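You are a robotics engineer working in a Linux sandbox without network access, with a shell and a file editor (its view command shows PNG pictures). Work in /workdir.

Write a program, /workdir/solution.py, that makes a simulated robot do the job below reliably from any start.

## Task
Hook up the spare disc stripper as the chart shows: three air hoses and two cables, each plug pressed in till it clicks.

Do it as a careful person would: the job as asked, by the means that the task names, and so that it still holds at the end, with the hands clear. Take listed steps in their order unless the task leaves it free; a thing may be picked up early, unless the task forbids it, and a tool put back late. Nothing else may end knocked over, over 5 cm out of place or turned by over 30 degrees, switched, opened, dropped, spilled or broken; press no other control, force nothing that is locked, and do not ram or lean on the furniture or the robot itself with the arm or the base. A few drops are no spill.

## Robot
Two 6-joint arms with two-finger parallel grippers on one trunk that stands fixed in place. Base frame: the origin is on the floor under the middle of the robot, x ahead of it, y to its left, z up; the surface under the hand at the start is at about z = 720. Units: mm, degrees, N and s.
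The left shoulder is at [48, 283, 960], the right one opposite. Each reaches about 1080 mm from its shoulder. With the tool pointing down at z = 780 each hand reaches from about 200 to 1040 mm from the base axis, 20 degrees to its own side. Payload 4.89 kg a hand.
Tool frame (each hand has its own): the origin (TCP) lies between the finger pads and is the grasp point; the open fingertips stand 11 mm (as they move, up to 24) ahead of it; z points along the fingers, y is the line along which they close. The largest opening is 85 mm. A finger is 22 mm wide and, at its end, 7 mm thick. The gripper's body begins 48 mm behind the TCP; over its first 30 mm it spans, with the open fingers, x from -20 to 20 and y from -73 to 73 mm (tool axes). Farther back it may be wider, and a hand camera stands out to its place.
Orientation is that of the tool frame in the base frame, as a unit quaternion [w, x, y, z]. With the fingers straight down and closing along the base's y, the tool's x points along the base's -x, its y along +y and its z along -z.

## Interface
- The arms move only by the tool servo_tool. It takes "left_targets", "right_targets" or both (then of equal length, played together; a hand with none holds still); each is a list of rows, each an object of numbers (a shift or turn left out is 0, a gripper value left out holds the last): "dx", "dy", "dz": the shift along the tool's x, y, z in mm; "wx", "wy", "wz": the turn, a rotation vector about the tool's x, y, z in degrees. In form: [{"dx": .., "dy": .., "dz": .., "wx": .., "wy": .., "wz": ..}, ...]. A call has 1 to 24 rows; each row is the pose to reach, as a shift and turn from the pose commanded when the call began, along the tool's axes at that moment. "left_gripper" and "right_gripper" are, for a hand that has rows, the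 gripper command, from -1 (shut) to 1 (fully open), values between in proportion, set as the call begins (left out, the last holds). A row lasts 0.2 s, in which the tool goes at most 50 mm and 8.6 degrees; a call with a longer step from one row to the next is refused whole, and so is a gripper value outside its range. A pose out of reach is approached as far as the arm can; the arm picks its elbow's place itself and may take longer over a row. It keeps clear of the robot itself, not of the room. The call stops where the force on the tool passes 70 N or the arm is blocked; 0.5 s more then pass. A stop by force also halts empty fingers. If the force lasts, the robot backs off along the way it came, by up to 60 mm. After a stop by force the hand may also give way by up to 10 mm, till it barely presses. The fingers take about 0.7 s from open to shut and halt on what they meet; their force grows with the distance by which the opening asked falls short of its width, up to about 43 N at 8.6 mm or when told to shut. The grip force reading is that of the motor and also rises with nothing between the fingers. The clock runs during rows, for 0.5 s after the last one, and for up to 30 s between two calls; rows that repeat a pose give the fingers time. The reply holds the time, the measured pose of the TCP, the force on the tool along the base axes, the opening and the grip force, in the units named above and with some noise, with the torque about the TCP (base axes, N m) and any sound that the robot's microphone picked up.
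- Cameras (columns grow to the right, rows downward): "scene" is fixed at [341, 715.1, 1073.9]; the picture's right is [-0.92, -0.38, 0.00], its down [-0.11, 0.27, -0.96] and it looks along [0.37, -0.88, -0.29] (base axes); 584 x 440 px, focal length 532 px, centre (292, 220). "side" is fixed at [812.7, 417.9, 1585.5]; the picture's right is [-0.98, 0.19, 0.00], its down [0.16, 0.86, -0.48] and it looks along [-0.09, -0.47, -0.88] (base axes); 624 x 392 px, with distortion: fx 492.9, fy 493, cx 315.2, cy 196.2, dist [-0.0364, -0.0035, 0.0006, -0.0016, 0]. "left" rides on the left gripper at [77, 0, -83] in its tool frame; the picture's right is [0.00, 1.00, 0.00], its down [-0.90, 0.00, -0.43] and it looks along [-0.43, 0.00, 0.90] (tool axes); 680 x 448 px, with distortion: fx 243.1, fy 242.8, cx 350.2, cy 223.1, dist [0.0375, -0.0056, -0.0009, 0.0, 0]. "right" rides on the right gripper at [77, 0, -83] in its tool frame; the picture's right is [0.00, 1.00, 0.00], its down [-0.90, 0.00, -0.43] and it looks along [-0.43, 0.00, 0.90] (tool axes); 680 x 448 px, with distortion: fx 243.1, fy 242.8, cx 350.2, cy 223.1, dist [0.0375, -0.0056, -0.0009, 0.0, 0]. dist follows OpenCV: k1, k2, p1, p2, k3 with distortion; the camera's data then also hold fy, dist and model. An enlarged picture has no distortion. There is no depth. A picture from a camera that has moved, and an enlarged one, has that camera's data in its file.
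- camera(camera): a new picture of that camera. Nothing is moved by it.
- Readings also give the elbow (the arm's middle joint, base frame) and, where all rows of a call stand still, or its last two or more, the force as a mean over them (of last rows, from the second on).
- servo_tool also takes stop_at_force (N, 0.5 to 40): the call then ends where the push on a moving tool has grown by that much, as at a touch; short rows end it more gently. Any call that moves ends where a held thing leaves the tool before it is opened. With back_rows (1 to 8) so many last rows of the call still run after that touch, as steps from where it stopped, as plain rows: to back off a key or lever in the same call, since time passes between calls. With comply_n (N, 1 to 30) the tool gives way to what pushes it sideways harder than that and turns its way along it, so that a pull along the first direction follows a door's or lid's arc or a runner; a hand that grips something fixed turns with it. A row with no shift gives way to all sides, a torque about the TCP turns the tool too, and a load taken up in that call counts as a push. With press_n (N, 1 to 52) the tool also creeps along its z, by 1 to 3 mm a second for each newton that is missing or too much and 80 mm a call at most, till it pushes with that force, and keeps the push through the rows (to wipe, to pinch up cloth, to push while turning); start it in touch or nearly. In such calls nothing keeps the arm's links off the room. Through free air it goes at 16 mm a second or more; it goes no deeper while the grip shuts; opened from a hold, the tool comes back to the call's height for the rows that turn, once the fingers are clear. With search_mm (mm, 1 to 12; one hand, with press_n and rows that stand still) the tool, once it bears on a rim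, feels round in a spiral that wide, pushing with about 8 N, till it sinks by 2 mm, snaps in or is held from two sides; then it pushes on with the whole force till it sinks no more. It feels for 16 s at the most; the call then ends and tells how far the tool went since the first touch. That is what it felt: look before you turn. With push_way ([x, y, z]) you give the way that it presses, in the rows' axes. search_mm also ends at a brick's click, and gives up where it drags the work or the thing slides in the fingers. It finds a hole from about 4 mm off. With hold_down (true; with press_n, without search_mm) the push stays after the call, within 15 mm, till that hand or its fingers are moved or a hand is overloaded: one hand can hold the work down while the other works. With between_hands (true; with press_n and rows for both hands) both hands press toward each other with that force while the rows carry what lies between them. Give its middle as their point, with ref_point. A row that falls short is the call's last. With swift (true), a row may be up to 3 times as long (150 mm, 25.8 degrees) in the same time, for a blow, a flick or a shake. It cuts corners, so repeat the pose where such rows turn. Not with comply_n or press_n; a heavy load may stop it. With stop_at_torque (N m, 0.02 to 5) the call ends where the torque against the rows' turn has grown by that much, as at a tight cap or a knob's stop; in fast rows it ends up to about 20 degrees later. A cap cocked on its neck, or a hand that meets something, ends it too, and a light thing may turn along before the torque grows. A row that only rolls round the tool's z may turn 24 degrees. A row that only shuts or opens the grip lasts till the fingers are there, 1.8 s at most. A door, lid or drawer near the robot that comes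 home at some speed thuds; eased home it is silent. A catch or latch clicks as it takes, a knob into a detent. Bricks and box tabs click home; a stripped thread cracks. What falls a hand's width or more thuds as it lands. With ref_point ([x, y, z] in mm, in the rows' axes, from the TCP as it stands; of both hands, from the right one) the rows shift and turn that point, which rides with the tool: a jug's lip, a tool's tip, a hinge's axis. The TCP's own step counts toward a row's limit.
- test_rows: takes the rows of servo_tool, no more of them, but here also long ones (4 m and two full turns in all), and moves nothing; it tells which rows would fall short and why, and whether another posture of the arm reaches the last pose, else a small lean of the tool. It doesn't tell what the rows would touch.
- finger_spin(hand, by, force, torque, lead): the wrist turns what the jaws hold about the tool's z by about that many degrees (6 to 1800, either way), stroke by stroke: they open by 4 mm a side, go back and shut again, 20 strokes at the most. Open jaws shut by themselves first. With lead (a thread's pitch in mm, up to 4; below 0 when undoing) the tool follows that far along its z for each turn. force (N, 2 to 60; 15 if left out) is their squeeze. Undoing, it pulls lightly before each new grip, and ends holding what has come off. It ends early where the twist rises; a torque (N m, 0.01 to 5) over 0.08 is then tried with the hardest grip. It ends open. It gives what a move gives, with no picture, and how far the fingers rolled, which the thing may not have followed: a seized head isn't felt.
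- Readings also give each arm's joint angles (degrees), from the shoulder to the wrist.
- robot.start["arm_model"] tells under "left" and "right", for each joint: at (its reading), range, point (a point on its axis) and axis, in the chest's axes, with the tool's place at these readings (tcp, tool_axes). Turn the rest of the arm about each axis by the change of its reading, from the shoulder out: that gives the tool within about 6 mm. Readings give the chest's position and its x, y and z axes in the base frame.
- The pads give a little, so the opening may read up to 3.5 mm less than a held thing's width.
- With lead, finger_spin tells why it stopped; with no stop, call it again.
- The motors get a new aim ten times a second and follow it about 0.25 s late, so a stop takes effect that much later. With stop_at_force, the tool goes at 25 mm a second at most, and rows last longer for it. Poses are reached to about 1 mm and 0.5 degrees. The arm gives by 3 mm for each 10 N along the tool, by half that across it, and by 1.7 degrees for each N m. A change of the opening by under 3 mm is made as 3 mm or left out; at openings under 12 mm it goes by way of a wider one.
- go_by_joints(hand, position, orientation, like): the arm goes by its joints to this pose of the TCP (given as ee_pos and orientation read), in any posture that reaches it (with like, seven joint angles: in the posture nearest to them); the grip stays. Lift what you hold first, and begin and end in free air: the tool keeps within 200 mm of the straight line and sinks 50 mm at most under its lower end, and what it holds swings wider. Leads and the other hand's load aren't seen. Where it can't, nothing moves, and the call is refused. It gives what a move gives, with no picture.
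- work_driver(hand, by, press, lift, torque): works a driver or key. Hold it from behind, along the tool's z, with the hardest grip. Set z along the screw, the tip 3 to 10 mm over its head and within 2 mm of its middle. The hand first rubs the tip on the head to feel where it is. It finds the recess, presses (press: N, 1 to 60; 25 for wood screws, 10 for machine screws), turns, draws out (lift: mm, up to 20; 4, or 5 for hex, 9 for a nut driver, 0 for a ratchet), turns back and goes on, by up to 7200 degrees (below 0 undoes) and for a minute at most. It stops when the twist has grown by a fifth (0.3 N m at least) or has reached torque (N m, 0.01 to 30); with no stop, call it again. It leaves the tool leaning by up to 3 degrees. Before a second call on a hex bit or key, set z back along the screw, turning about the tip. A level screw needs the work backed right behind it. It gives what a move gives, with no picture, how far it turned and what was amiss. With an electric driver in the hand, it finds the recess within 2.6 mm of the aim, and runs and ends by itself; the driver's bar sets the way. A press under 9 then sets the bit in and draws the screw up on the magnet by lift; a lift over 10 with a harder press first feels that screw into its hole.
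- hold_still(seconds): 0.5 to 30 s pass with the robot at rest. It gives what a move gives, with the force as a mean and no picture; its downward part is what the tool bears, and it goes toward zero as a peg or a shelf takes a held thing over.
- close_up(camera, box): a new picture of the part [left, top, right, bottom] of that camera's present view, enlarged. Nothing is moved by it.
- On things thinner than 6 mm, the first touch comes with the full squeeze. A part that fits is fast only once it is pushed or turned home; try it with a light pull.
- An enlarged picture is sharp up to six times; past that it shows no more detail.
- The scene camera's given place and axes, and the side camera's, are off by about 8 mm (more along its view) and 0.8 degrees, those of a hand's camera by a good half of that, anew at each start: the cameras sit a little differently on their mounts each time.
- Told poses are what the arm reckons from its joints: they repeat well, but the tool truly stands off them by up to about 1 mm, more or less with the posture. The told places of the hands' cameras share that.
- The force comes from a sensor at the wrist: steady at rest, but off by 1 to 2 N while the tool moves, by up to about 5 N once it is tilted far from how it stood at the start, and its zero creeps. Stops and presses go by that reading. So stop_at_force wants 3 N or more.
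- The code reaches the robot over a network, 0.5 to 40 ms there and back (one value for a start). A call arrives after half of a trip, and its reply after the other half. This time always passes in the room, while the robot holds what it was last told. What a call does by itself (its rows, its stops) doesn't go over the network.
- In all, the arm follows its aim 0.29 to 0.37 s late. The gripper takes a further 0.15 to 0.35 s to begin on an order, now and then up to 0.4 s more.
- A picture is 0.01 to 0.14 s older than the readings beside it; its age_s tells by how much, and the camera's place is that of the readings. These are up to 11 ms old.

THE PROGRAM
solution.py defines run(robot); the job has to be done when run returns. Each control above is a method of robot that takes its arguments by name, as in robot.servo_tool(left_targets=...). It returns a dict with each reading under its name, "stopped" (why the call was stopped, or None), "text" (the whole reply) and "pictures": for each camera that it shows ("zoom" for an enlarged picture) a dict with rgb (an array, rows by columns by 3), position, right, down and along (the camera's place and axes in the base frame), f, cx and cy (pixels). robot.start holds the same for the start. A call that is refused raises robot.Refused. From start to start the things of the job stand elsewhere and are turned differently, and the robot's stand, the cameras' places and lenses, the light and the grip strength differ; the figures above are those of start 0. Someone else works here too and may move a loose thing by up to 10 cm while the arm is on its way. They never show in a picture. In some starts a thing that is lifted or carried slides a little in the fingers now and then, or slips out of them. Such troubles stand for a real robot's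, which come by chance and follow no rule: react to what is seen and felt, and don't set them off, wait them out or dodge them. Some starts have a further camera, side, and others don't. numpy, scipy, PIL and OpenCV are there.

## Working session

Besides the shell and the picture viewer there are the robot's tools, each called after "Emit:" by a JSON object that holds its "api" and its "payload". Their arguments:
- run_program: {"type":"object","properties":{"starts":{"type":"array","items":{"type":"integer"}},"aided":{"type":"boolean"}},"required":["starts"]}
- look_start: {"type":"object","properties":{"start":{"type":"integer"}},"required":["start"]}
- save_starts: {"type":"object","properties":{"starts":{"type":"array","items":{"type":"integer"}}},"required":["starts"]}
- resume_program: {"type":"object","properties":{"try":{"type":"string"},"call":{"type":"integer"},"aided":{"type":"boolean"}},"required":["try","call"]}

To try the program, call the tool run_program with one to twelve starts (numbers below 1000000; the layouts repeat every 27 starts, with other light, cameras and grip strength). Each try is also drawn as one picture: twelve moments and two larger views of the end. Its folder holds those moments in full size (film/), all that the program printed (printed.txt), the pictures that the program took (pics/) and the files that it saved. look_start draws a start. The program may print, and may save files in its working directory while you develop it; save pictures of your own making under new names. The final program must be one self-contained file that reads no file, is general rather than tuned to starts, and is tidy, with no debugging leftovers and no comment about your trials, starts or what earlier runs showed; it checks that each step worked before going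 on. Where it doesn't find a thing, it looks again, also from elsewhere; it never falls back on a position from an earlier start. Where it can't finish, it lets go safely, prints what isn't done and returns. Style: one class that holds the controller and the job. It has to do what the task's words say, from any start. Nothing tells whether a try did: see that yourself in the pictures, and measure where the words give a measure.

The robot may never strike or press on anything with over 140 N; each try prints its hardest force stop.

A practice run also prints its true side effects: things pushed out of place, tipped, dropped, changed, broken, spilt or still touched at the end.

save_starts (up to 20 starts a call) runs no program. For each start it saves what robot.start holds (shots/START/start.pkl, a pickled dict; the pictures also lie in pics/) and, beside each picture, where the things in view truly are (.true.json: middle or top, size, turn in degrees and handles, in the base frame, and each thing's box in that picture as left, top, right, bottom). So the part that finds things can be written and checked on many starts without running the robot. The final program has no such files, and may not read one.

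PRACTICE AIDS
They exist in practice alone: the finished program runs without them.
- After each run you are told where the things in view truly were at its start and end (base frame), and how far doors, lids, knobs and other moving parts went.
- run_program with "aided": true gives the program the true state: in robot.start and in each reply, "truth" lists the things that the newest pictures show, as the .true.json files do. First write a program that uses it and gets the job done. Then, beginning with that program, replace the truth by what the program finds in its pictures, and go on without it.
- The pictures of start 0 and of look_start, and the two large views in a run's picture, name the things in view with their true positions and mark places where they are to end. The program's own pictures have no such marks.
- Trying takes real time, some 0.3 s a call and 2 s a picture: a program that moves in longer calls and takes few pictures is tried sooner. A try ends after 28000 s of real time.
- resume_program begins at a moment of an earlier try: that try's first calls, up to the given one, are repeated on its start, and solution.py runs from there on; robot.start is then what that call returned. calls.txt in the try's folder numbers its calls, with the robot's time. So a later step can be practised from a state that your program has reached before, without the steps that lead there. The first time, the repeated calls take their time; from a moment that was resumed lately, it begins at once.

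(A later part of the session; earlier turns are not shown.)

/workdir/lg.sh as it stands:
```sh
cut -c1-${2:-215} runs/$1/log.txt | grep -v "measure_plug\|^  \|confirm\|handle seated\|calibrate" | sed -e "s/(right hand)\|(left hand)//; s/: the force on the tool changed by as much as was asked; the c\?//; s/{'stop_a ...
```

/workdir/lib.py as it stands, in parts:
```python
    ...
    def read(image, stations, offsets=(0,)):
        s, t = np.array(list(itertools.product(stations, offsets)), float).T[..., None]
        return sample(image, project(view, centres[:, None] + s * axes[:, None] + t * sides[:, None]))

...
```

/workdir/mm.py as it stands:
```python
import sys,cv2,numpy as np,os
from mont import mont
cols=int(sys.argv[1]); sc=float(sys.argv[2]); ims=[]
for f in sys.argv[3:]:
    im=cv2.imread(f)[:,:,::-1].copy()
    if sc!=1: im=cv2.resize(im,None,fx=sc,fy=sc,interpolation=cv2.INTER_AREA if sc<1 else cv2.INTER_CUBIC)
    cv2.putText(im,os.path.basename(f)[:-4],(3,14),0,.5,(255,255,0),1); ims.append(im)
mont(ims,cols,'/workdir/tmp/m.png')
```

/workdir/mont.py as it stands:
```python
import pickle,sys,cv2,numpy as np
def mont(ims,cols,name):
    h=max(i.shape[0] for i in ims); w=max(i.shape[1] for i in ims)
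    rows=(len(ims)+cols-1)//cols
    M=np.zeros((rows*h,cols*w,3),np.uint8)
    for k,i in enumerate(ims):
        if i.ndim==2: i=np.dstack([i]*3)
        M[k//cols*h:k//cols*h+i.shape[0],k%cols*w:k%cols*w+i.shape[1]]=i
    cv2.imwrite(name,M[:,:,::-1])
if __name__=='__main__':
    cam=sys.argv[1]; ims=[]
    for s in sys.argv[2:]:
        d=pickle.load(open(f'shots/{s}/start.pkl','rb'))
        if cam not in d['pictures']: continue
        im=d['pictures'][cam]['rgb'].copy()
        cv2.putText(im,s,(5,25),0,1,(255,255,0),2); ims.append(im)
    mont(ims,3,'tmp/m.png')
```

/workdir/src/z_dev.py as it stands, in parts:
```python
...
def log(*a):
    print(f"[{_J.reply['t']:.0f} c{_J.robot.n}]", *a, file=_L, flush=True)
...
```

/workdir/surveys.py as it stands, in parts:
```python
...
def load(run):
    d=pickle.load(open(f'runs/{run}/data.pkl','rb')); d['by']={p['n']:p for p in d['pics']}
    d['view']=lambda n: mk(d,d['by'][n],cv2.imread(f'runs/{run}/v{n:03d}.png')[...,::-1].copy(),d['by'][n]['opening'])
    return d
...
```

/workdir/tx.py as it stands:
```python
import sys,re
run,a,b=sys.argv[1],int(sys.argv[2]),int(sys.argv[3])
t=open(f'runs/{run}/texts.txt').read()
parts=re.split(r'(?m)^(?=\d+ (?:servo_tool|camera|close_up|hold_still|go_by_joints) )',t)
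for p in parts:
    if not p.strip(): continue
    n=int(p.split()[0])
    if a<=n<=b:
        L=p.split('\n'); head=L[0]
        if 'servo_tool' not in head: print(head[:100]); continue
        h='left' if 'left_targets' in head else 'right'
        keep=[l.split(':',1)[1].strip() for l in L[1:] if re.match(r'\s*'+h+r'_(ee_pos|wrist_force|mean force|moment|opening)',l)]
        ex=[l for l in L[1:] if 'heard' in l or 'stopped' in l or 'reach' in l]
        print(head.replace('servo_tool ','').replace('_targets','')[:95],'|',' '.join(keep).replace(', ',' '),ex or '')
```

```bash
cd /workdir && python3 ins.py 016_start11 016_start3 | grep -E "^11 A |^3 (IN|EYE|OUT)"; python3 tx.py 016_start3 291 298; python3 tx.py 016_start11 117 120;  python3 hic.py 016_start7 > tmp/h7.txt; wc -l tmp/h7.txt; grep -v "plan_plugging None\|plan_shifting None" tmp/h7.txt | head -70 | cut -c1-140
```

```text
11 A    r 12.0/9(-2,-1) 5.1/7(-1,-1) 5.0/5(-1,-1) 4.3/16(-3,0) 4.0/20(0,0) 3.5/27(0,-1) [-3.1 -0.3]
11 A    r 8.9/5(-1,-1) 5.1/10(-2,-1) 3.8/15(0,-1) -0.7/14(1,2)* [-0.5 -0.5]
3 OUT  r 8.9/4(1,0) 4.3/10(-1,-2) 3.1/14(-1,0) -0.9/15(0,-1)* [0.2 0. ]
3 IN   l 12.2/8(1,0) 10.5/6(0,-1) 6.2/8(-2,-2) 5.0/13(-2,0) 3.3/20(-2,1) -0.8/18(2,-1)* [0.5 1.1]
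3 EYE  r 8.7/5(-1,-2) 4.4/10(-1,-1) 3.3/14(0,1) -0.8/15(1,0)* [0.1 0.1]
291 {'left': (6, [13.2, -1.4, 11.3, 0.4, -3.7, 0.2])}  | [679.3 -198.7 797.3] [-0.5 6.1 -0.4] [-0.3 6.29 -0.18] [0.18 -0.3 0.08] 15.2 
292 {'left': (7, [7.6, 0.0, 6.5, -0.0, -0.0, -0.0])}  | [679.7 -198.2 791.9] [0.4 6.7 8.1] [0.47 6.38 8.03] [0.24 -0.47 0.11] 15.2 
293 {'left': (3, [0]), 'press_n': 10, 'search_mm': 5, 'push_way': [0.7649442360979957, 0.001686 | [679.2 -198.0 790.2] [-0.4 1.8 1.4] [0.07 4.88 5.55] [-0.01 -0.27 -0.05] 15.2 ['stopped in row 3 (left hand): it sank and bears again, or is held from two sides; the commanded pose is now the measured one']
294 {'left': (6, [6.4, -0.2, 5.8, -0.0, 0.0, -0.0])}  | [679.1 -198.1 785.9] [-2.7 4.8 8.0] [-2.66 4.68 7.98] [0.09 -0.42 0.05] 15.2 
295 {'left': (4, [3.7, -0.4, 2.2, 0.0, 0.0, 0.0])}  | [678.9 -198.0 784.7] [-1.9 6.4 12.9] [-2.09 6.25 12.7] [0.2 -0.48 0.12] 15.2 
296 {'left': (4, [4.1, 0.1, 2.7, 0.0, 0.0, 0.0])}  | [678.6 -198.2 783.0] [-2.1 7.5 19.6] [-2.32 7.72 19.48] [0.27 -0.63 0.15] 15.2 
297 {'left': (4, [3.4, 0.5, 2.1, 0.0, 0.0, 0.0])}  | [678.3 -198.0 778.9] [1.9 5.4 17.9] [1.84 5.39 18.16] [0.21 -0.93 0.12] 15.2 ['heard: snap']
298 {'left': (6, [-7.2, -0.6, -5.1, -0.0, -0.0, -0.0])}  | [678.9 -198.3 779.5] [-0.4 4.5 3.7] [-0.02 4.54 3.89] [0.2 -0.56 0.15] 15.2 
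117 {'right': (4, [10.4, 0.2, 11.1, 0.0, -2.3, 0.7])}  | [680.6 31.9 800.1] [0.1 0.4 0.1] [0.22 0.66 0.14] [0.0 -0.05 0.02] 15.2 
118 {'right': (7, [7.4, -0.0, 6.7, -0.0, -0.0, -0.0])}  | [680.2 31.8 795.2] [-1.5 -0.9 9.4] [-1.56 -0.76 9.46] [-0.07 -0.24 -0.04] 15.2 
119 {'right': (3, [0]), 'press_n': 10, 'search_mm': 5, 'push_way': [0.7509077995738593, -0.0034 | [677.3 32.2 788.3] [0.0 0.3 0.6] [-0.7 -0.31 7.48] [0.0 -0.12 0.01] 15.2 ['stopped in row 3 (right hand): it sank and bears again, or is held from two sides; the commanded pose is now the measured one']
120 {'right': (4, [2.5, -0.3, 1.9, 0.0, 0.0, 0.0])}  | [677.1 32.2 788.2] [-0.5 -0.8 5.4] [-0.66 -0.68 5.52] [-0.02 -0.19 -0.01] 15.2 
154 tmp/h7.txt
== 016_start7
[70 c51] find_plugs blue 1 ['[597.1 -70.1 727.9] h-128 e0'] TRUE [([698 174 763] 1 0) ([597 -71 728] 143 89)] 
[70 c51] plan_shifting right [597.1 -70.1 727.9] h-128 e0 -> None held [13.4 0. 18.7] lean 105 s0.00 wrist [-0.07 0.05 1] open 28 cost 23 
[95 c64] lay_down done 
[112 c79] servo right {} [591.8 60.1 859.3] [0.5 -1.9 -0.7] open 15.1 None ['right hand out of reach approached as far as the arm can: row 6
[114 c79] carry FAILED 
[126 c84] lay_down done 
[224 c147] servo right {'stop_at_force': 6} [841.8 -190.2 758.7] [-0.6 -0.5 1.5] open 28.8 row 5 (right hand)F; the []
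[214 c142] plan_plugging right [ 845.8 -210.2 727.9] h-78 e0 -> A held [ 1.7 0. 27.5] lean 45 s0.00 wrist [0 0 1] open 28 cost 33 
[228 c149] pick False open 0 
[326 c209] find_plugs green 1 ['[780.3 -24.2 728.7] h-61 e-10'] TRUE [([698 90 763] -16 1) ([780 -24 729] 3 81)] 
[331 c212] plan_tugging left [757.1 48. 729.2] h-136 e6 -> None held [11.6 0. 23.2] lean 90 s0.00 wrist [0.08 0.07 0.99] open 28 cost 68 
[338 c215] servo left {'stop_at_force': 6} [767 58.1 750.8] [0.6 0.5 1.2] open 27.9 row 14 (left hand)F; the []
[350 c219] servo left {'stop_at_force': 5} [792.4 -3.5 763.3] [-6 8.1 5.7] open 3.1 row 4 (left hand)F; the c []
[360 c222] lay_down done 
[360 c222] tug done 
[386 c238] servo left {} [662.5 -70.2 870.6] [0.8 1.8 0.3] open 16 None ['heard: pop']
[398 c243] servo left {'press_n': 10} [679 -86.1 780.4] [-0.7 -0.7 3.3] open 2.3 row 3 (left hand): it sank and bears again or is held from 
[412 c244] insert False off [-0.8 -7.3 -3.1] 
[415 c245] look_in_hand False open 2.3 TRUE [([698 89 764] -17 2) ([691 -58 772] 105 51)] 
[425 c250] measure_standing green [698.3 -78.2 756.4] None 
[430 c253] measure_standing green [698.3 -78.2 756.4] None 
[439 c257] inspect {} ['A' 'AIR' 'B' 'OPEN' 'P' 'SHUT'] 
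[448 c276] find_plugs grey 2 ['[ 908.1 -251.7 727.9] h-52 e0'] TRUE [([729 74 736] -169 75) ([908 -252 728] 38 90)] 
[521 c344] find_plugs grey 1 [] TRUE [([749 74 734] -31 85) ([698 -152 761] -87 0)] 
[521 c344] find_plugs grey 1 [] TRUE [([749 74 734] -31 85) ([698 -152 761] -87 0)] 
[521 c344] plan_tugging left [712.1 -43.6 794.9] h82 e-50 -> None held [11.5 0. 12. ] lean 90 s0.00 wrist [0.1 0.76 0.64] open 28 cost 111 
[551 c352] lay_down done 
[551 c352] tug done 
[574 c387] find_plugs grey 1 ['[750.9 68.6 727.9] h66 e0'] TRUE [([749 74 734] -31 85) ([698 -152 761] -87 0)] 
[574 c387] plan_shifting left [750.9 68.6 727.9] h66 e0 -> None held [17.4 0. 14.1] lean 135 s0.00 wrist [-0 -0 1] open 22 cost 42 
[586 c390] pick False open 22.5 
[622 c440] find_plugs grey 1 [] TRUE [([749 74 734] -31 85) ([698 -152 761] -87 0)] 
[622 c440] find_plugs grey 1 [] TRUE [([749 74 734] -31 85) ([698 -152 761] -87 0)] 
[622 c440] plan_tugging right [695.1 -66.4 791.1] h98 e-34 -> None held [11.5 0. 12. ] lean 90 s0.00 wrist [-0.07 0.55 0.83] open 28 cost 11
[652 c448] lay_down done 
[652 c448] tug done 
[797 c530] measure_standing red [698. 131.8 754.4] None 
[804 c542] measure_standing red [698. 131.8 754.4] None 
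[809 c545] measure_standing red [698. 131.8 754.4] None 
[812 c546] inspect {} ['AIR' 'B' 'COIL' 'EYE' 'IN' 'OPEN' 'OUT' 'P' 'SHUT'] 
[821 c567] find_plugs red 1 ['[699.4 8.7 739.7] h31 e-33'] TRUE [([698 -32 766] -4 0) ([699 9 740] 150 56)] 
[821 c567] plan_tugging right [671.4 -36.9 760.1] h77 e3 -> None held [11.6 0. 23.2] lean 90 s0.00 wrist [-0.01 -0.05 1] open 28 cost 49 
[835 c570] servo right {'stop_at_force': 6} [669.7 -49.6 795.6] [-0.3 0 0.9] open 27.5 row 12 (right hand)F; the []
[848 c575] lay_down done 
[848 c575] tug done 
[855 c586] find_plugs red 1 ['[699.6 8.8 740.2] h31 e-33'] TRUE [([698 -32 766] -4 0) ([699 9 740] 150 56)] 
[860 c589] plan_tugging right [667.3 -52.7 757.3] h83 e-3 -> None held [11.6 0. 23.2] lean 90 s0.00 wrist [-0.08 0.07 0.99] open 22 cost 66 
[872 c592] servo right {'stop_at_force': 6} [663.8 -62.9 784.3] [-1 -0.8 1] open 22.1 row 14 (right hand)F; the []
[886 c597] lay_down done 
[886 c597] tug done 
[893 c608] find_plugs red 1 ['[669.7 7. 739.2] h37 e-27'] TRUE [([698 -32 766] -4 0) ([670 7 739] 166 62)] 
[898 c611] plan_tugging right [648.4 -26.5 758. ] h100 e-15 -> None held [11.6 0. 23.2] lean 90 s0.00 wrist [-0.05 0.25 0.97] open 28 cost 4
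[908 c614] servo right {'stop_at_force': 6} [650.1 -31.8 781.9] [-1.9 -0.2 1.9] open 27.9 row 14 (right hand)F; the []
[930 c621] lay_down done 
[930 c621] tug done 
[977 c655] measure_standing green [698.3 -78.2 756.4] None 
[984 c661] measure_standing green [698.3 -78.2 756.4] None 
[989 c664] measure_standing green [698.3 -78.2 756.4] None 
[992 c665] inspect {} ['A' 'AIR' 'B' 'COIL' 'EYE' 'IN' 'OUT' 'P' 'SHUT'] 
[1008 c700] find_plugs green 1 [] TRUE [([698 89 764] -17 1) ([679 -19 766] 71 67)] 
[1008 c700] find_plugs green 1 [] TRUE [([698 89 764] -17 1) ([679 -19 766] 71 67)] 
[1008 c700] plan_tugging right [655.8 -38.7 808. ] h114 e42 -> None held [11.5 0. 12. ] lean 90 s0.00 wrist [0.27 -0.61 0.74] open 28 cost 5
[1033 c708] lay_down done 
[1033 c708] tug done 
[1051 c746] find_plugs green 1 [] TRUE [([698 89 764] -17 1) ([679 -19 766] 71 67)] 
[1051 c746] find_plugs green 1 [] TRUE [([698 89 764] -17 1) ([679 -19 766] 71 67)] 
[1051 c746] plan_tugging right [723.3 -46.2 779.8] h-157 e-18 -> None held [11.5 0. 12. ] lean 90 s0.00 wrist [-0.29 -0.12 0.95] open 28 cos
[1061 c749] servo right {'stop_at_force': 6} [723 -46.4 818] [-1.3 1 0.1] open 27.9 row 8 (right hand)F; the []
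[1072 c754] lay_down done 
```

```bash
cd /workdir && sh lg.sh 016_start7 | awk '{n=substr($2,2)+0} n>=70&&n<=246' | grep -v "look_in_hand\|insert True\|snap" | cut -c1-165; grep -c "heard: pop" runs/016_start7/log.txt; grep -h "out of reach" runs/016_start7/log.txt | cut -c1-260; ls runs/016_start7/v2[0-4]*.png | tr '\n' ' ' | sed 's/runs.016_start7.//g'
```

```text
[112 c77] pick True open 15.1 
[112 c79] servo right {} [591.8 60.1 859.3] [0.5 -1.9 -0.7] open 15.1 None ['right hand out of reach approached as far as the arm can: row 6 (row 6: joint 3 at its e
[114 c79] carry FAILED 
[114 c79] resting_pose [581.1 41.2 747.6] 
[126 c84] lay_down done 
[129 c89] find_plugs blue 1 ['[562.1 24.8 727.9] h-129 e0'] TRUE [([698 174 763] 1 0) ([562 25 728] 141 90)] 
[129 c89] plan_plugging left [562.1 24.8 727.9] h-129 e0 -> AIR held [ 3.7 0. 26.9] lean 53 s0.00 wrist [0 0 1] open 28 cost 9 
[143 c97] pick True open 15.1 
[171 c116] find_plugs red 2 ['[795.5 86.9 727.9] h96 e0' '[ 834.5 -280.5 727.9] h-84 e-0'] TRUE [([796 87 728] -174 90) ([834 -280 728] -173 90)] 
[171 c116] plan_plugging right [795.5 86.9 727.9] h96 e0 -> SHUT held [ 1.7 0. 27.5] lean 45 s0.00 wrist [0 0 1] open 28 cost 6 
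[186 c124] pick True open 15.5 
[214 c142] find_plugs red 1 ['[ 845.8 -210.2 727.9] h-78 e0'] TRUE [([698 -32 765] -4 1) ([845 -210 728] -168 90)] 
[214 c142] plan_plugging right [ 845.8 -210.2 727.9] h-78 e0 -> A held [ 1.7 0. 27.5] lean 45 s0.00 wrist [0 0 1] open 28 cost 33 
[224 c147] servo right F6 [841.8 -190.2 758.7] [-0.6 -0.5 1.5] open 28.8 stopped in row 5 []
[228 c149] pick False open 0 
[239 c156] find_plugs red 1 ['[ 801.9 -212.6 727.9] h-96 e0'] TRUE [([698 -32 765] -3 1) ([802 -213 728] 176 90)] 
[239 c156] plan_plugging right [ 801.9 -212.6 727.9] h-96 e0 -> A held [ 1.7 0. 27.5] lean 45 s0.00 wrist [0 0 1] open 28 cost 5 
[254 c164] pick True open 15.5 
[282 c183] find_plugs green 2 ['[853.8 301. 727.9] h99 e0' '[778. -20.7 729. ] h-52 e-14'] TRUE [([855 301 728] -172 90) ([778 -21 729] -4 76)] 
[282 c183] plan_plugging left [853.8 301. 727.9] h99 e0 -> B held [ 1.7 0. 27.5] lean 45 s0.00 wrist [0 0 1] open 28 cost 27 
[298 c191] pick True open 15.1 
[326 c209] find_plugs green 1 ['[780.3 -24.2 728.7] h-61 e-10'] TRUE [([698 90 763] -16 1) ([780 -24 729] 3 81)] 
[326 c209] plan_plugging None 
[326 c209] plan_shifting None 
[331 c212] plan_tugging left [757.1 48. 729.2] h-136 e6 -> None held [11.6 0. 23.2] lean 90 s0.00 wrist [0.08 0.07 0.99] open 28 cost 68 
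[338 c215] servo left F6 [767 58.1 750.8] [0.6 0.5 1.2] open 27.9 stopped in row 14 []
[344 c217] resting_pose [794.2 -7.9 752. ] 
[350 c219] servo left F5 [792.4 -3.5 763.3] [-6 8.1 5.7] open 3.1 stopped in row 4 []
[360 c222] lay_down done 
[360 c222] tug done 
[364 c227] find_plugs green 1 ['[801.1 -11.5 732.9] h23 e-30'] TRUE [([698 90 763] -16 0) ([801 -12 733] -50 60)] 
[364 c227] plan_plugging left [801.1 -11.5 732.9] h23 e-30 -> OPEN held [ 1.7 0. 27.5] lean 45 s0.00 wrist [0.46 0.19 0.87] open 28 cost 3 
[386 c236] pick True open 16.4 
[386 c238] servo left {} [662.5 -70.2 870.6] [0.8 1.8 0.3] open 16 None ['heard: pop']
[398 c243] servo left {'press_n': 10} [679 -86.1 780.4] [-0.7 -0.7 3.3] open 2.3 stopped in row 3 : it sank and bears again or is held from two sides; the comm []
[412 c244] insert False off [-0.8 -7.3 -3.1] 
3
[112 c79]     servo right {} [591.8, 60.1, 859.3] [0.5, -1.9, -0.7] open 15.1 None ['right hand out of reach, approached as far as the arm can: row 6 (row 6: joint 3 at its end (1 is at the shoulder); short by 6.0 mm and 0.0 degrees)']
v206.png v207.png v208.png v209.png v211.png v212.png v224.png v225.png v226.png v227.png v231.png v234.png v237.png v240.png 
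```

```bash
cd /workdir && python3 mm.py 2 1 runs/016_start7/v{206,212,227,237,240,250}.png; python3 tx.py 016_start7 236 242;  grep -E "c(237|240)\] look" runs/016_start7/log.txt | cut -c1-220; grep -B3 "heard: pop" runs/016_start7/log.txt | grep "pop\|plan_" | cut -c1-150; grep "plan_.* -> " runs/016_start7/log.txt | awk '{n=substr($2,2)+0} n>=440&&n<=660' | cut -c1-100
```

```text
236 {'left': (5, [32.2, 0.0, -31.5, 0.0, -0.0, -0.0])}  | [813.1 -7.2 799.0] [-1.7 -0.1 1.5] [0.0 -0.08 0.01] 16.4 
237 close_up {'camera': 'left', 'box': [255, 213, 443, 337]} 
238 {'left': (24, [-138.9, -0.5, -113.3, -22.5, -25.7, -132.4])}  | [662.5 -70.2 870.6] [0.8 1.8 0.3] [-0.12 0.04 -0.07] 16.0 ['heard: pop']
239 {'left': (8, [12.9, -0.5, 53.4, -16.3, -9.6, -18.9])}  | [680.1 -79.6 819.1] [-1.2 0.1 1.1] [-0.07 -0.05 0.0] 15.5 
240 close_up {'camera': 'left', 'box': [258, 211, 445, 334]} 
241 {'left': (4, [10.8, -0.2, 10.7, -0.2, -1.7, -0.5])}  | [679.6 -79.7 804.0] [-1.7 0.0 1.5] [-1.17 -0.23 1.57] [-0.04 -0.06 0.05] 15.1 
242 {'left': (7, [7.2, 0.0, 6.9, -0.0, 0.0, -0.0])}  | [679.1 -82.6 797.6] [-0.7 -6.4 9.1] [-0.84 -5.9 8.49] [-0.22 -0.03 -0.04] 16.0 
[386 c237] look_in_hand [ 2.9  1.1 28.3] lean 44.7 s0.71 open 16.4 base [823.1  -4.  772.6] tilt 60.6 TRUE [([698.0, 90.0, 763.0], -16.0, 0), ([823.0, -4.0, 772.0], -41.0, 60)] (0.4s)
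[394 c240] look_in_hand [ 3.   1.5 28.1] lean 46.6 s0.83 open 15.5 base [697.8 -78.1 797.1] tilt 1.7 TRUE [([698.0, 89.0, 764.0], -17.0, 2), ([699.0, -78.0, 797.0], 134.0, 0)] (0.4s)
[386 c238]     servo left {} [662.5, -70.2, 870.6] [0.8, 1.8, 0.3] open 16.0 None ['heard: pop']
[1088 c787] plan_shifting None (0.0s)
[1088 c787] plan_tugging right [734.2  49.7 787.1] h141 e49 -> None held [11.5  0.  12. ] lean 90.0 s0.00 wrist [0.44, -0.62, 0.65] open 28 cost 67 (1
[1104 c793]     servo right {} [721.3, -29.1, 869.4] [-1.3, 0.1, 0.4] open 3.6 None ['heard: pop']
[1184 c881] plan_shifting None (0.0s)
[1184 c881] plan_tugging right [716.2 -40.9 766.7] h175 e-44 -> None held [11.5  0.  12. ] lean 90.0 s0.00 wrist [-0.66, 0.26, 0.71] open 28 cost 75 (
[1200 c887]     servo right {} [589.5, 0.7, 877.1] [-0.1, -0.1, 0.3] open 3.1 None ['heard: pop']
[622 c440] plan_tugging right [695.1 -66.4 791.1] h98 e-34 -> None held [11.5  0.  12. ] lean 90.0 s
[655 c453] plan_plugging left [787.2  77.5 728.2] h42 e-6 -> COIL held [ 2.8  0.  27.5] lean 53.0 s0
[704 c481] plan_plugging right [920.4  94.2 727.9] h93 e0 -> IN held [ 0.3  0.  28.9] lean 45.0 s0.0
[750 c507] plan_plugging right [ 929.9 -248.2  729.4] h-21 e-15 -> EYE held [ 1.7  0.  27.5] lean 45
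[821 c567] plan_tugging right [671.4 -36.9 760.1] h77 e3 -> None held [11.6  0.  23.2] lean 90.0 s0.
[860 c589] plan_tugging right [667.3 -52.7 757.3] h83 e-3 -> None held [11.6  0.  23.2] lean 90.0 s0
[898 c611] plan_tugging right [648.4 -26.5 758. ] h100 e-15 -> None held [11.6  0.  23.2] lean 90.0 
[934 c626] plan_plugging right [800.2 121.1 727.9] h123 e0 -> A held [ 2.   0.  28.1] lean 53.0 s0.0
```

View /workdir/tmp/m.png

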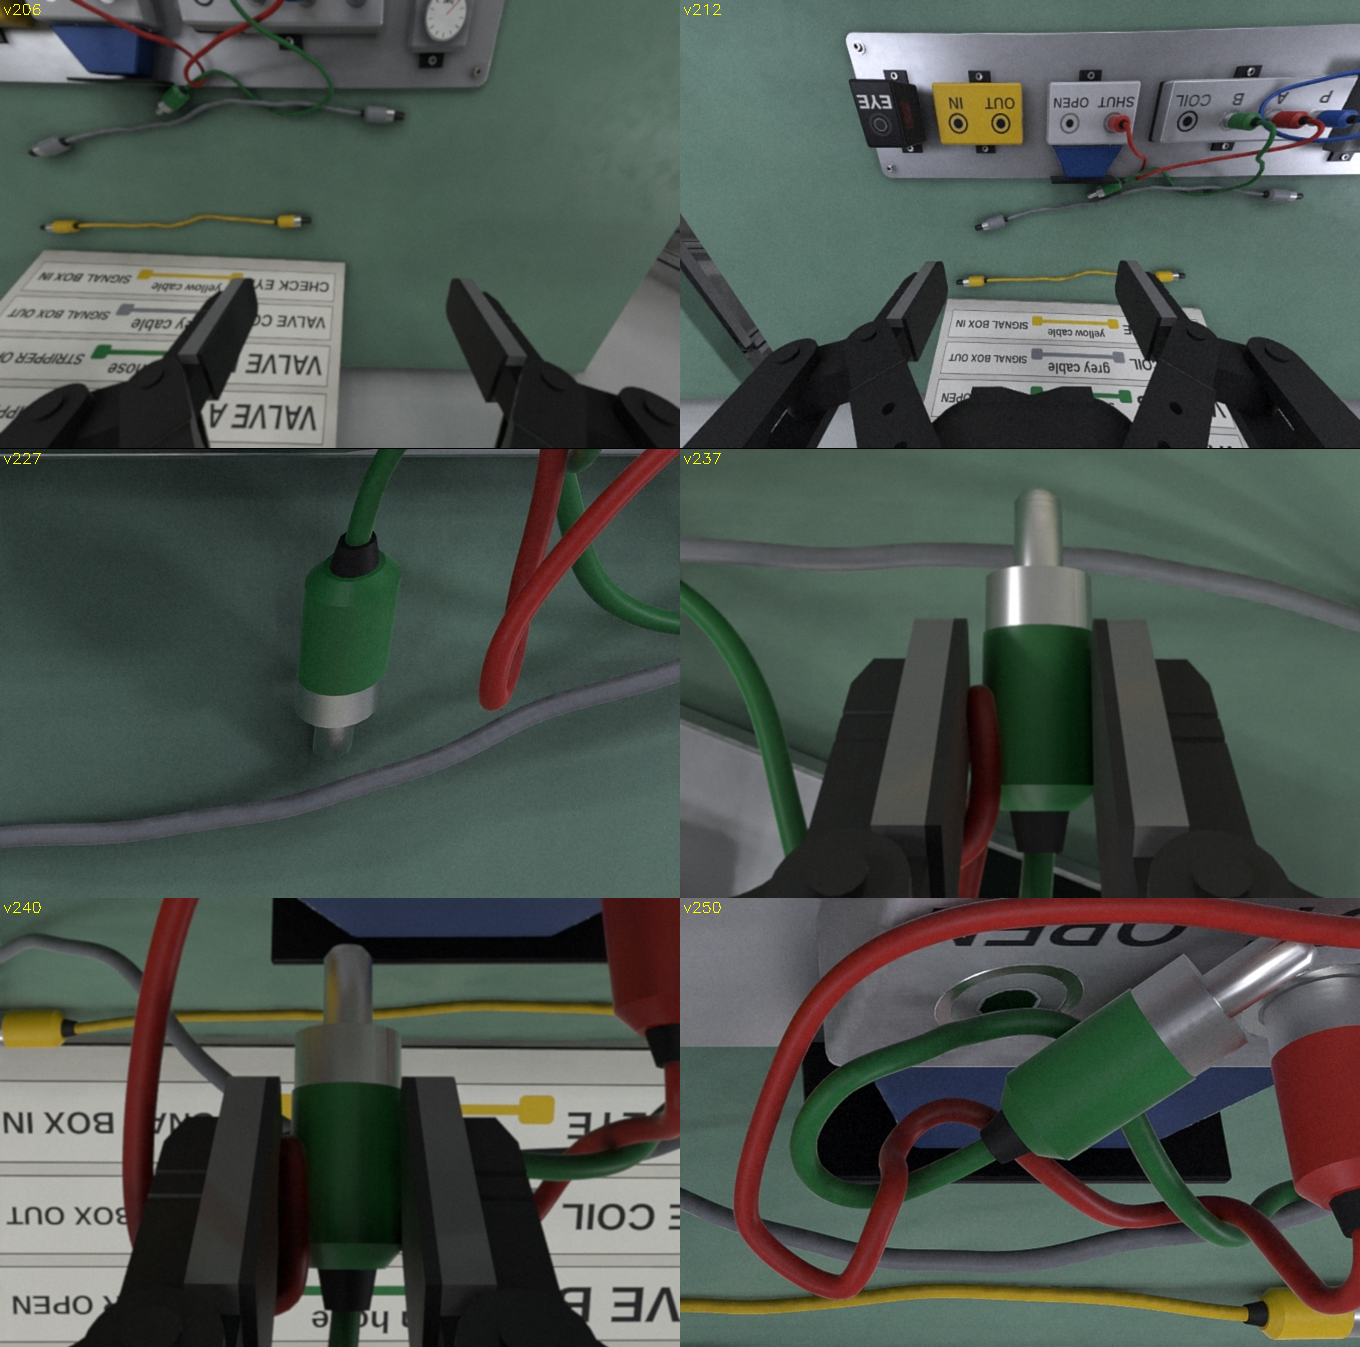

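```bash
cd /workdir && grep -E "c(143|146|217|229|241|254)\] measure_plug" runs/016_start5/log.txt | cut -c1-120; grep -E "c(188)\] measure_plug" runs/016_start8/log.txt | cut -c1-120; sh lg.sh 016_start8 | grep "find_plugs grey" | cut -c1-160; awk '{n=substr($2,2)+0} n>=305&&n<=344' runs/016_start7/log.txt | grep confirm | grep -E "confirm +\[ ?7[45]" | cut -c1-120; python3 mm.py 3 0.65 runs/016_start5/v{143,146,217,241}.png runs/016_start7/v{387,390}.png
```

```text
[212 c143] measure_plug       [707.  90. 763.] h-167 e2 s0.87 l1.00 (0.1s)
[215 c146] measure_plug       None (0.1s)
[319 c217] measure_plug       None (0.1s)
[338 c229] measure_plug       None (0.1s)
[358 c241] measure_plug       None (0.1s)
[377 c254] measure_plug       None (0.1s)
[309 c188] measure_plug       None (0.1s)
[298 c185] find_plugs grey 2 ['[ 867.3 -269.3 727.9] h-92 e0' '[888.9 121.3 727.9] h87 e0'] TRUE [([889 122 728] -179 90) ([867 -268 728] -29 90)] 
[319 c197] find_plugs grey 2 ['[895.4 72. 727.9] h94 e0' '[ 937.5 -316.1 727.9] h-83 e0'] TRUE [([895 72 728] -176 90) ([938 -316 728] 7 90)] 
[366 c223] find_plugs grey 1 ['[887.3 105.2 727.9] h63 e0'] TRUE [([887 105 728] -62 88) ([698 -152 761] -151 0)] 
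[495 c305] confirm   [752.2 106.4 781.5] h-10 e52 l0.58 => None (0.2s)
[502 c316] confirm   [744.6  68.1 736.2] h-113 e-0 l0.59 => None (0.4s)
[508 c327] confirm   [755.6 102.6 732.2] h-88 e16 l0.57 => None (0.4s)
[521 c339] confirm   [ 751.6 -260.   728.5] h106 e-1 l0.71 => None (0.4s)
```

View /workdir/tmp/m.png

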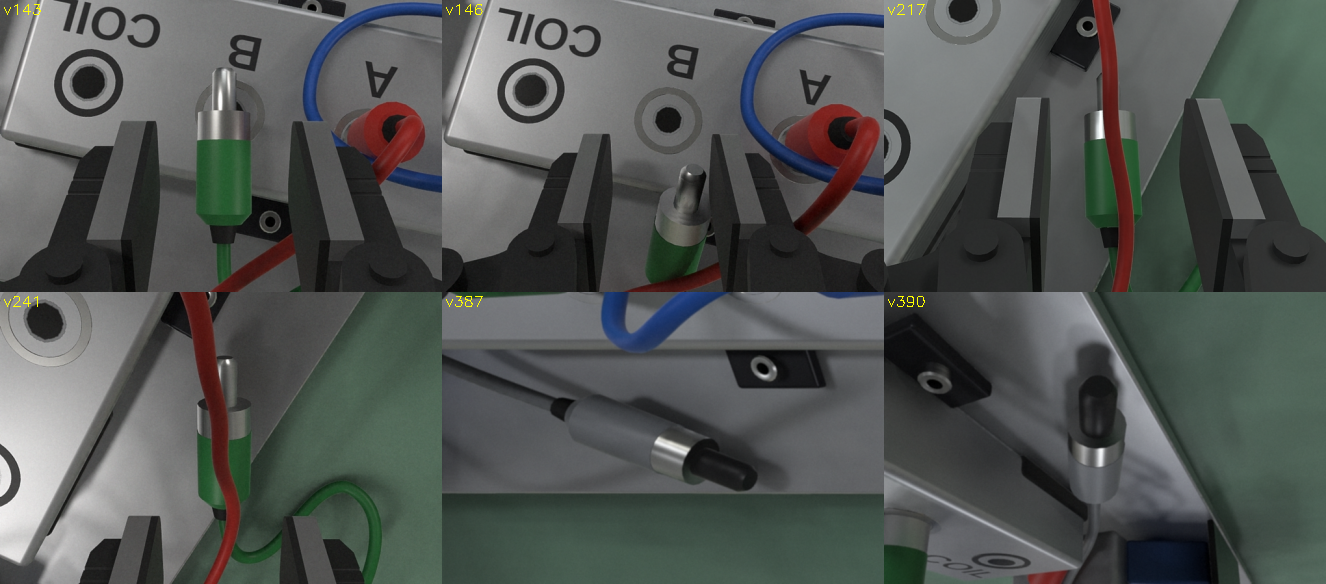

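```bash
cd /workdir && cat > cross.py <<'E'
import json,glob,numpy as np,itertools
cols=['red','green','grey','yellow']
for s in range(27):
    T={}
    for f in glob.glob(f'shots/{s}/pics/*.true.json'):
        d=json.load(open(f)); d=d if isinstance(d,list) else d.get('things',d)
        for t in d: T.setdefault(t['name'],set()).add(tuple(t.get('centre',t.get('middle',[0,0,0])))+tuple(t.get('size',[0,0,0])))
    P={}
    for c in cols:
        k=[n for n in T if n.startswith(c)]; pl=sorted(T[[n for n in k if n.endswith('plug')][0]],key=lambda p:p[1]); m=list(T[[n for n in k if not n.endswith('plug')][0]])[0]
        P[c]=(np.array([pl[0][:2],m[:2],pl[-1][:2]]),m[5])
    out=[]
    for a,b in itertools.combinations(cols,2):
        A,B=P[a][0],P[b][0]; y=np.arange(max(A[0,1],B[0,1]),min(A[2,1],B[2,1]))
        if len(y)<2: continue
        d=np.interp(y,B[:,1],B[:,0])-np.interp(y,A[:,1],A[:,0])
        if d.min()<0<d.max(): out.append(f"{a}({P[a][1]:.0f})x{b}({P[b][1]:.0f})")
        elif d.max()<0: out.append(f"{b}<{a}")
    print(s,*out,end=' | ')
E
python3 cross.py
```

```text
0 red(0)xgrey(0) grey<green green(0)xyellow(0) | 1 | 2 red(0)xgrey(0) green(0)xgrey(0) | 3 | 4 red(0)xgreen(0) | 5 green<red | 6 green<red grey(0)xyellow(0) | 7 red(0)xgreen(0) green(0)xgrey(0) | 8 | 9 red(0)xgreen(0) grey(0)xyellow(0) | 10 | 11 | 12 | 13 grey<green | 14 green(0)xgrey(0) | 15 red(0)xgreen(0) | 16 green<red | 17 | 18 green<red | 19 grey<green green(0)xyellow(0) grey(0)xyellow(0) | 20 green<red yellow<grey | 21 red(0)xgreen(0) | 22 | 23 | 24 | 25 green(0)xgrey(0) | 26 grey<green | 
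```

```bash
cd /workdir && cat > tugs.py <<'E'
import sys,re,numpy as np
for run in sys.argv[1:]:
    t=open(f'runs/{run}/texts.txt').read(); C={}
    for p in re.split(r'(?m)^(?=\d+ (?:servo_tool|camera|close_up|hold_still|go_by_joints) )',t):
        if p.strip(): C[int(p.split()[0])]=p
    L=open(f'runs/{run}/log.txt').read().split('\n')
    for i,l in enumerate(L):
        m=re.match(r'\[\d+ c(\d+)\] plan_tugging (left|right) (.*?) ->',l)
        if m:
            n=int(m[1]); k=next((k for k in range(n,n+8) if "_gripper': -1.0" in C.get(k,'')),None)
            op=k and re.search(m[2]+r'_opening: (.*)',C[k])[1]
            tr=lambda ls: re.sub(r'\.0|,| -?\d+\.0, \d+\)|[()]','',next((x.split('TRUE')[1].rsplit('(',1)[0] for x in ls if 'find_plugs' in x),''))
            rest=next((x.split('resting_pose')[1].strip()[:22] for x in L[i:i+4] if 'resting_pose' in x),'')
            col=next(x.split()[3] for x in L[i::-1] if 'find_plugs' in x)
            print(n,col,m[3],'open',op,'rest',rest,tr(L[i::-1]),'=>',tr(L[i:]),'POP' if any('pop' in x for x in L[i:i+5]) else '')
E
python3 tugs.py 016_start7 016_start5 016_start4 | sed 's/  */ /g'
```

```text
212 green [757.1 48. 729.2] h-136 e6 open 4.0 rest [794.2 -7.9 752. ] (0 [[698 90 763] [780 -24 729]] => [[698 90 763] [801 -12 733]] 
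344 grey [712.1 -43.6 794.9] h82 e-50 open 0.0 rest [[749 74 734] [698 -152 761]] => [[749 74 734] [698 -152 761]] 
440 grey [695.1 -66.4 791.1] h98 e-34 open 0.0 rest [[749 74 734] [698 -152 761]] => [[787 78 728] [698 -152 761]] 
567 red [671.4 -36.9 760.1] h77 e3 open 0.0 rest [[698 -32 766] [699 9 740]] => [[698 -32 766] [699 9 740]] 
589 red [667.3 -52.7 757.3] h83 e-3 open 0.0 rest [[698 -32 766] [699 9 740]] => [[698 -32 766] [670 7 739]] 
611 red [648.4 -26.5 758. ] h100 e-15 open 2.7 rest [816.6 78.6 752. ] (0 [[698 -32 766] [670 7 739]] => [[698 -32 766] [800 121 728]] 
700 green [655.8 -38.7 808. ] h114 e42 open 0.0 rest [[698 89 764] [679 -19 766]] => [[698 89 764] [679 -19 766]] 
746 green [723.3 -46.2 779.8] h-157 e-18 open 0.0 rest [[698 89 764] [679 -19 766]] => [[698 89 764] [679 -22 766]] 
787 green [734.2 49.7 787.1] h141 e49 open 3.1 rest [833.4 9.3 744.5] (0 [[698 89 764] [679 -22 766]] => [[698 89 764] [678 -29 766]] POP
833 green [667.7 -84.4 813. ] h-141 e54 open 0.0 rest [[698 89 764] [678 -29 766]] => [[698 89 764] [678 -29 766]] 
881 green [716.2 -40.9 766.7] h175 e-44 open 9.7 rest [570.4 6.1 744.5] (0 [[698 89 764] [678 -29 766]] => [[698 89 764] [603 44 728]] POP
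936 green [776.1 -12.8 757.2] h166 e-22 open 2.3 rest [791.8 33.3 744.5] (0 [[698 89 764] [704 10 735]] => [[698 89 764] [776 34 728]] 
266 green [800.9 20.8 749.3] h50 e-36 open 2.3 rest [794.1 -15.8 744.5] (0 [[751 80 734] [698 -78 765]] => [[789 124 728] [698 -78 765]] 
133 green [771.8 223.6 728.1] h95 e6 open 3.2 rest [811.3 220.1 752. ] (0 [[775 256 728] [778 -114 728]] => [[831 259 728] [783 -103 728]] 
```

```bash
cd /workdir && python3 - <<'E'
import pickle,numpy as np
for run in ('016_start3','016_start4','016_start8'):
    d=pickle.load(open(f'runs/{run}/data.pkl','rb')); last={}
    for p in d['pics']:
        for t in p['truth'] or []:
            c=t['centre']
            if t['name'].endswith('plug') and t['name'][:4] in('grey','yell') and abs(c[0]-698)<3 and 755<c[2]<768:
                k=(t['name'][:4],round(c[1]/20)); v=(tuple(c),t['tilt'])
                if last.get(k)!=v: print(run[4:],p['n'],k[0],*map(int,c),t['tilt'],end=' | ')
                last[k]=v
    print()
print([t for t in d['pics'][-1]['truth'] if 'plug' in t['name']][0])
E
grep -h "insert\|plan_plugging" runs/016_start3/log.txt runs/016_start8/log.txt| awk '{n=substr($2,2)+0} n>=190{print $2,$3,$4}' | tr '\n' ' '; python3 mm.py 3 0.65 runs/016_start3/v{338,340,342}.png
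```

```text
start3 227 grey 698 -152 761 1 | start3 253 grey 698 46 763 1 | start3 290 grey 698 44 764 8 | start3 290 grey 698 -154 762 5 | start3 303 grey 698 45 764 3 | start3 303 grey 698 -153 762 2 | start3 303 yell 697 -197 763 3 | start3 322 yell 697 -198 763 3 | 
start4 227 grey 698 -202 761 0 | start4 253 grey 698 -4 763 0 | start4 270 grey 698 -4 763 1 | start4 270 grey 697 -203 762 3 | start4 281 yell 698 -248 761 0 | 
start8 220 grey 698 -152 761 0 | start8 246 grey 698 46 763 0 | start8 263 grey 698 45 764 3 | start8 263 grey 697 -153 761 3 | start8 274 yell 698 -198 761 1 | 
{'name': 'blue hose plug', 'centre': [676.0, 250.0, 757.0], 'size': [16.0, 16.0, 44.0], 'yaw': -2.0, 'tilt': 0, 'foot_top_z': [735.0, 779.0]}
c194] insert True c204] plan_plugging right c222] insert True c230] plan_plugging left c248] insert True c258] plan_plugging left c278] plan_plugging left c298] insert True c313] plan_plugging right c330] insert True c197] plan_plugging right c215] insert True c223] plan_plugging left c241] insert True c251] plan_plugging left c269] insert True c277] plan_plugging right c295] insert True 
```

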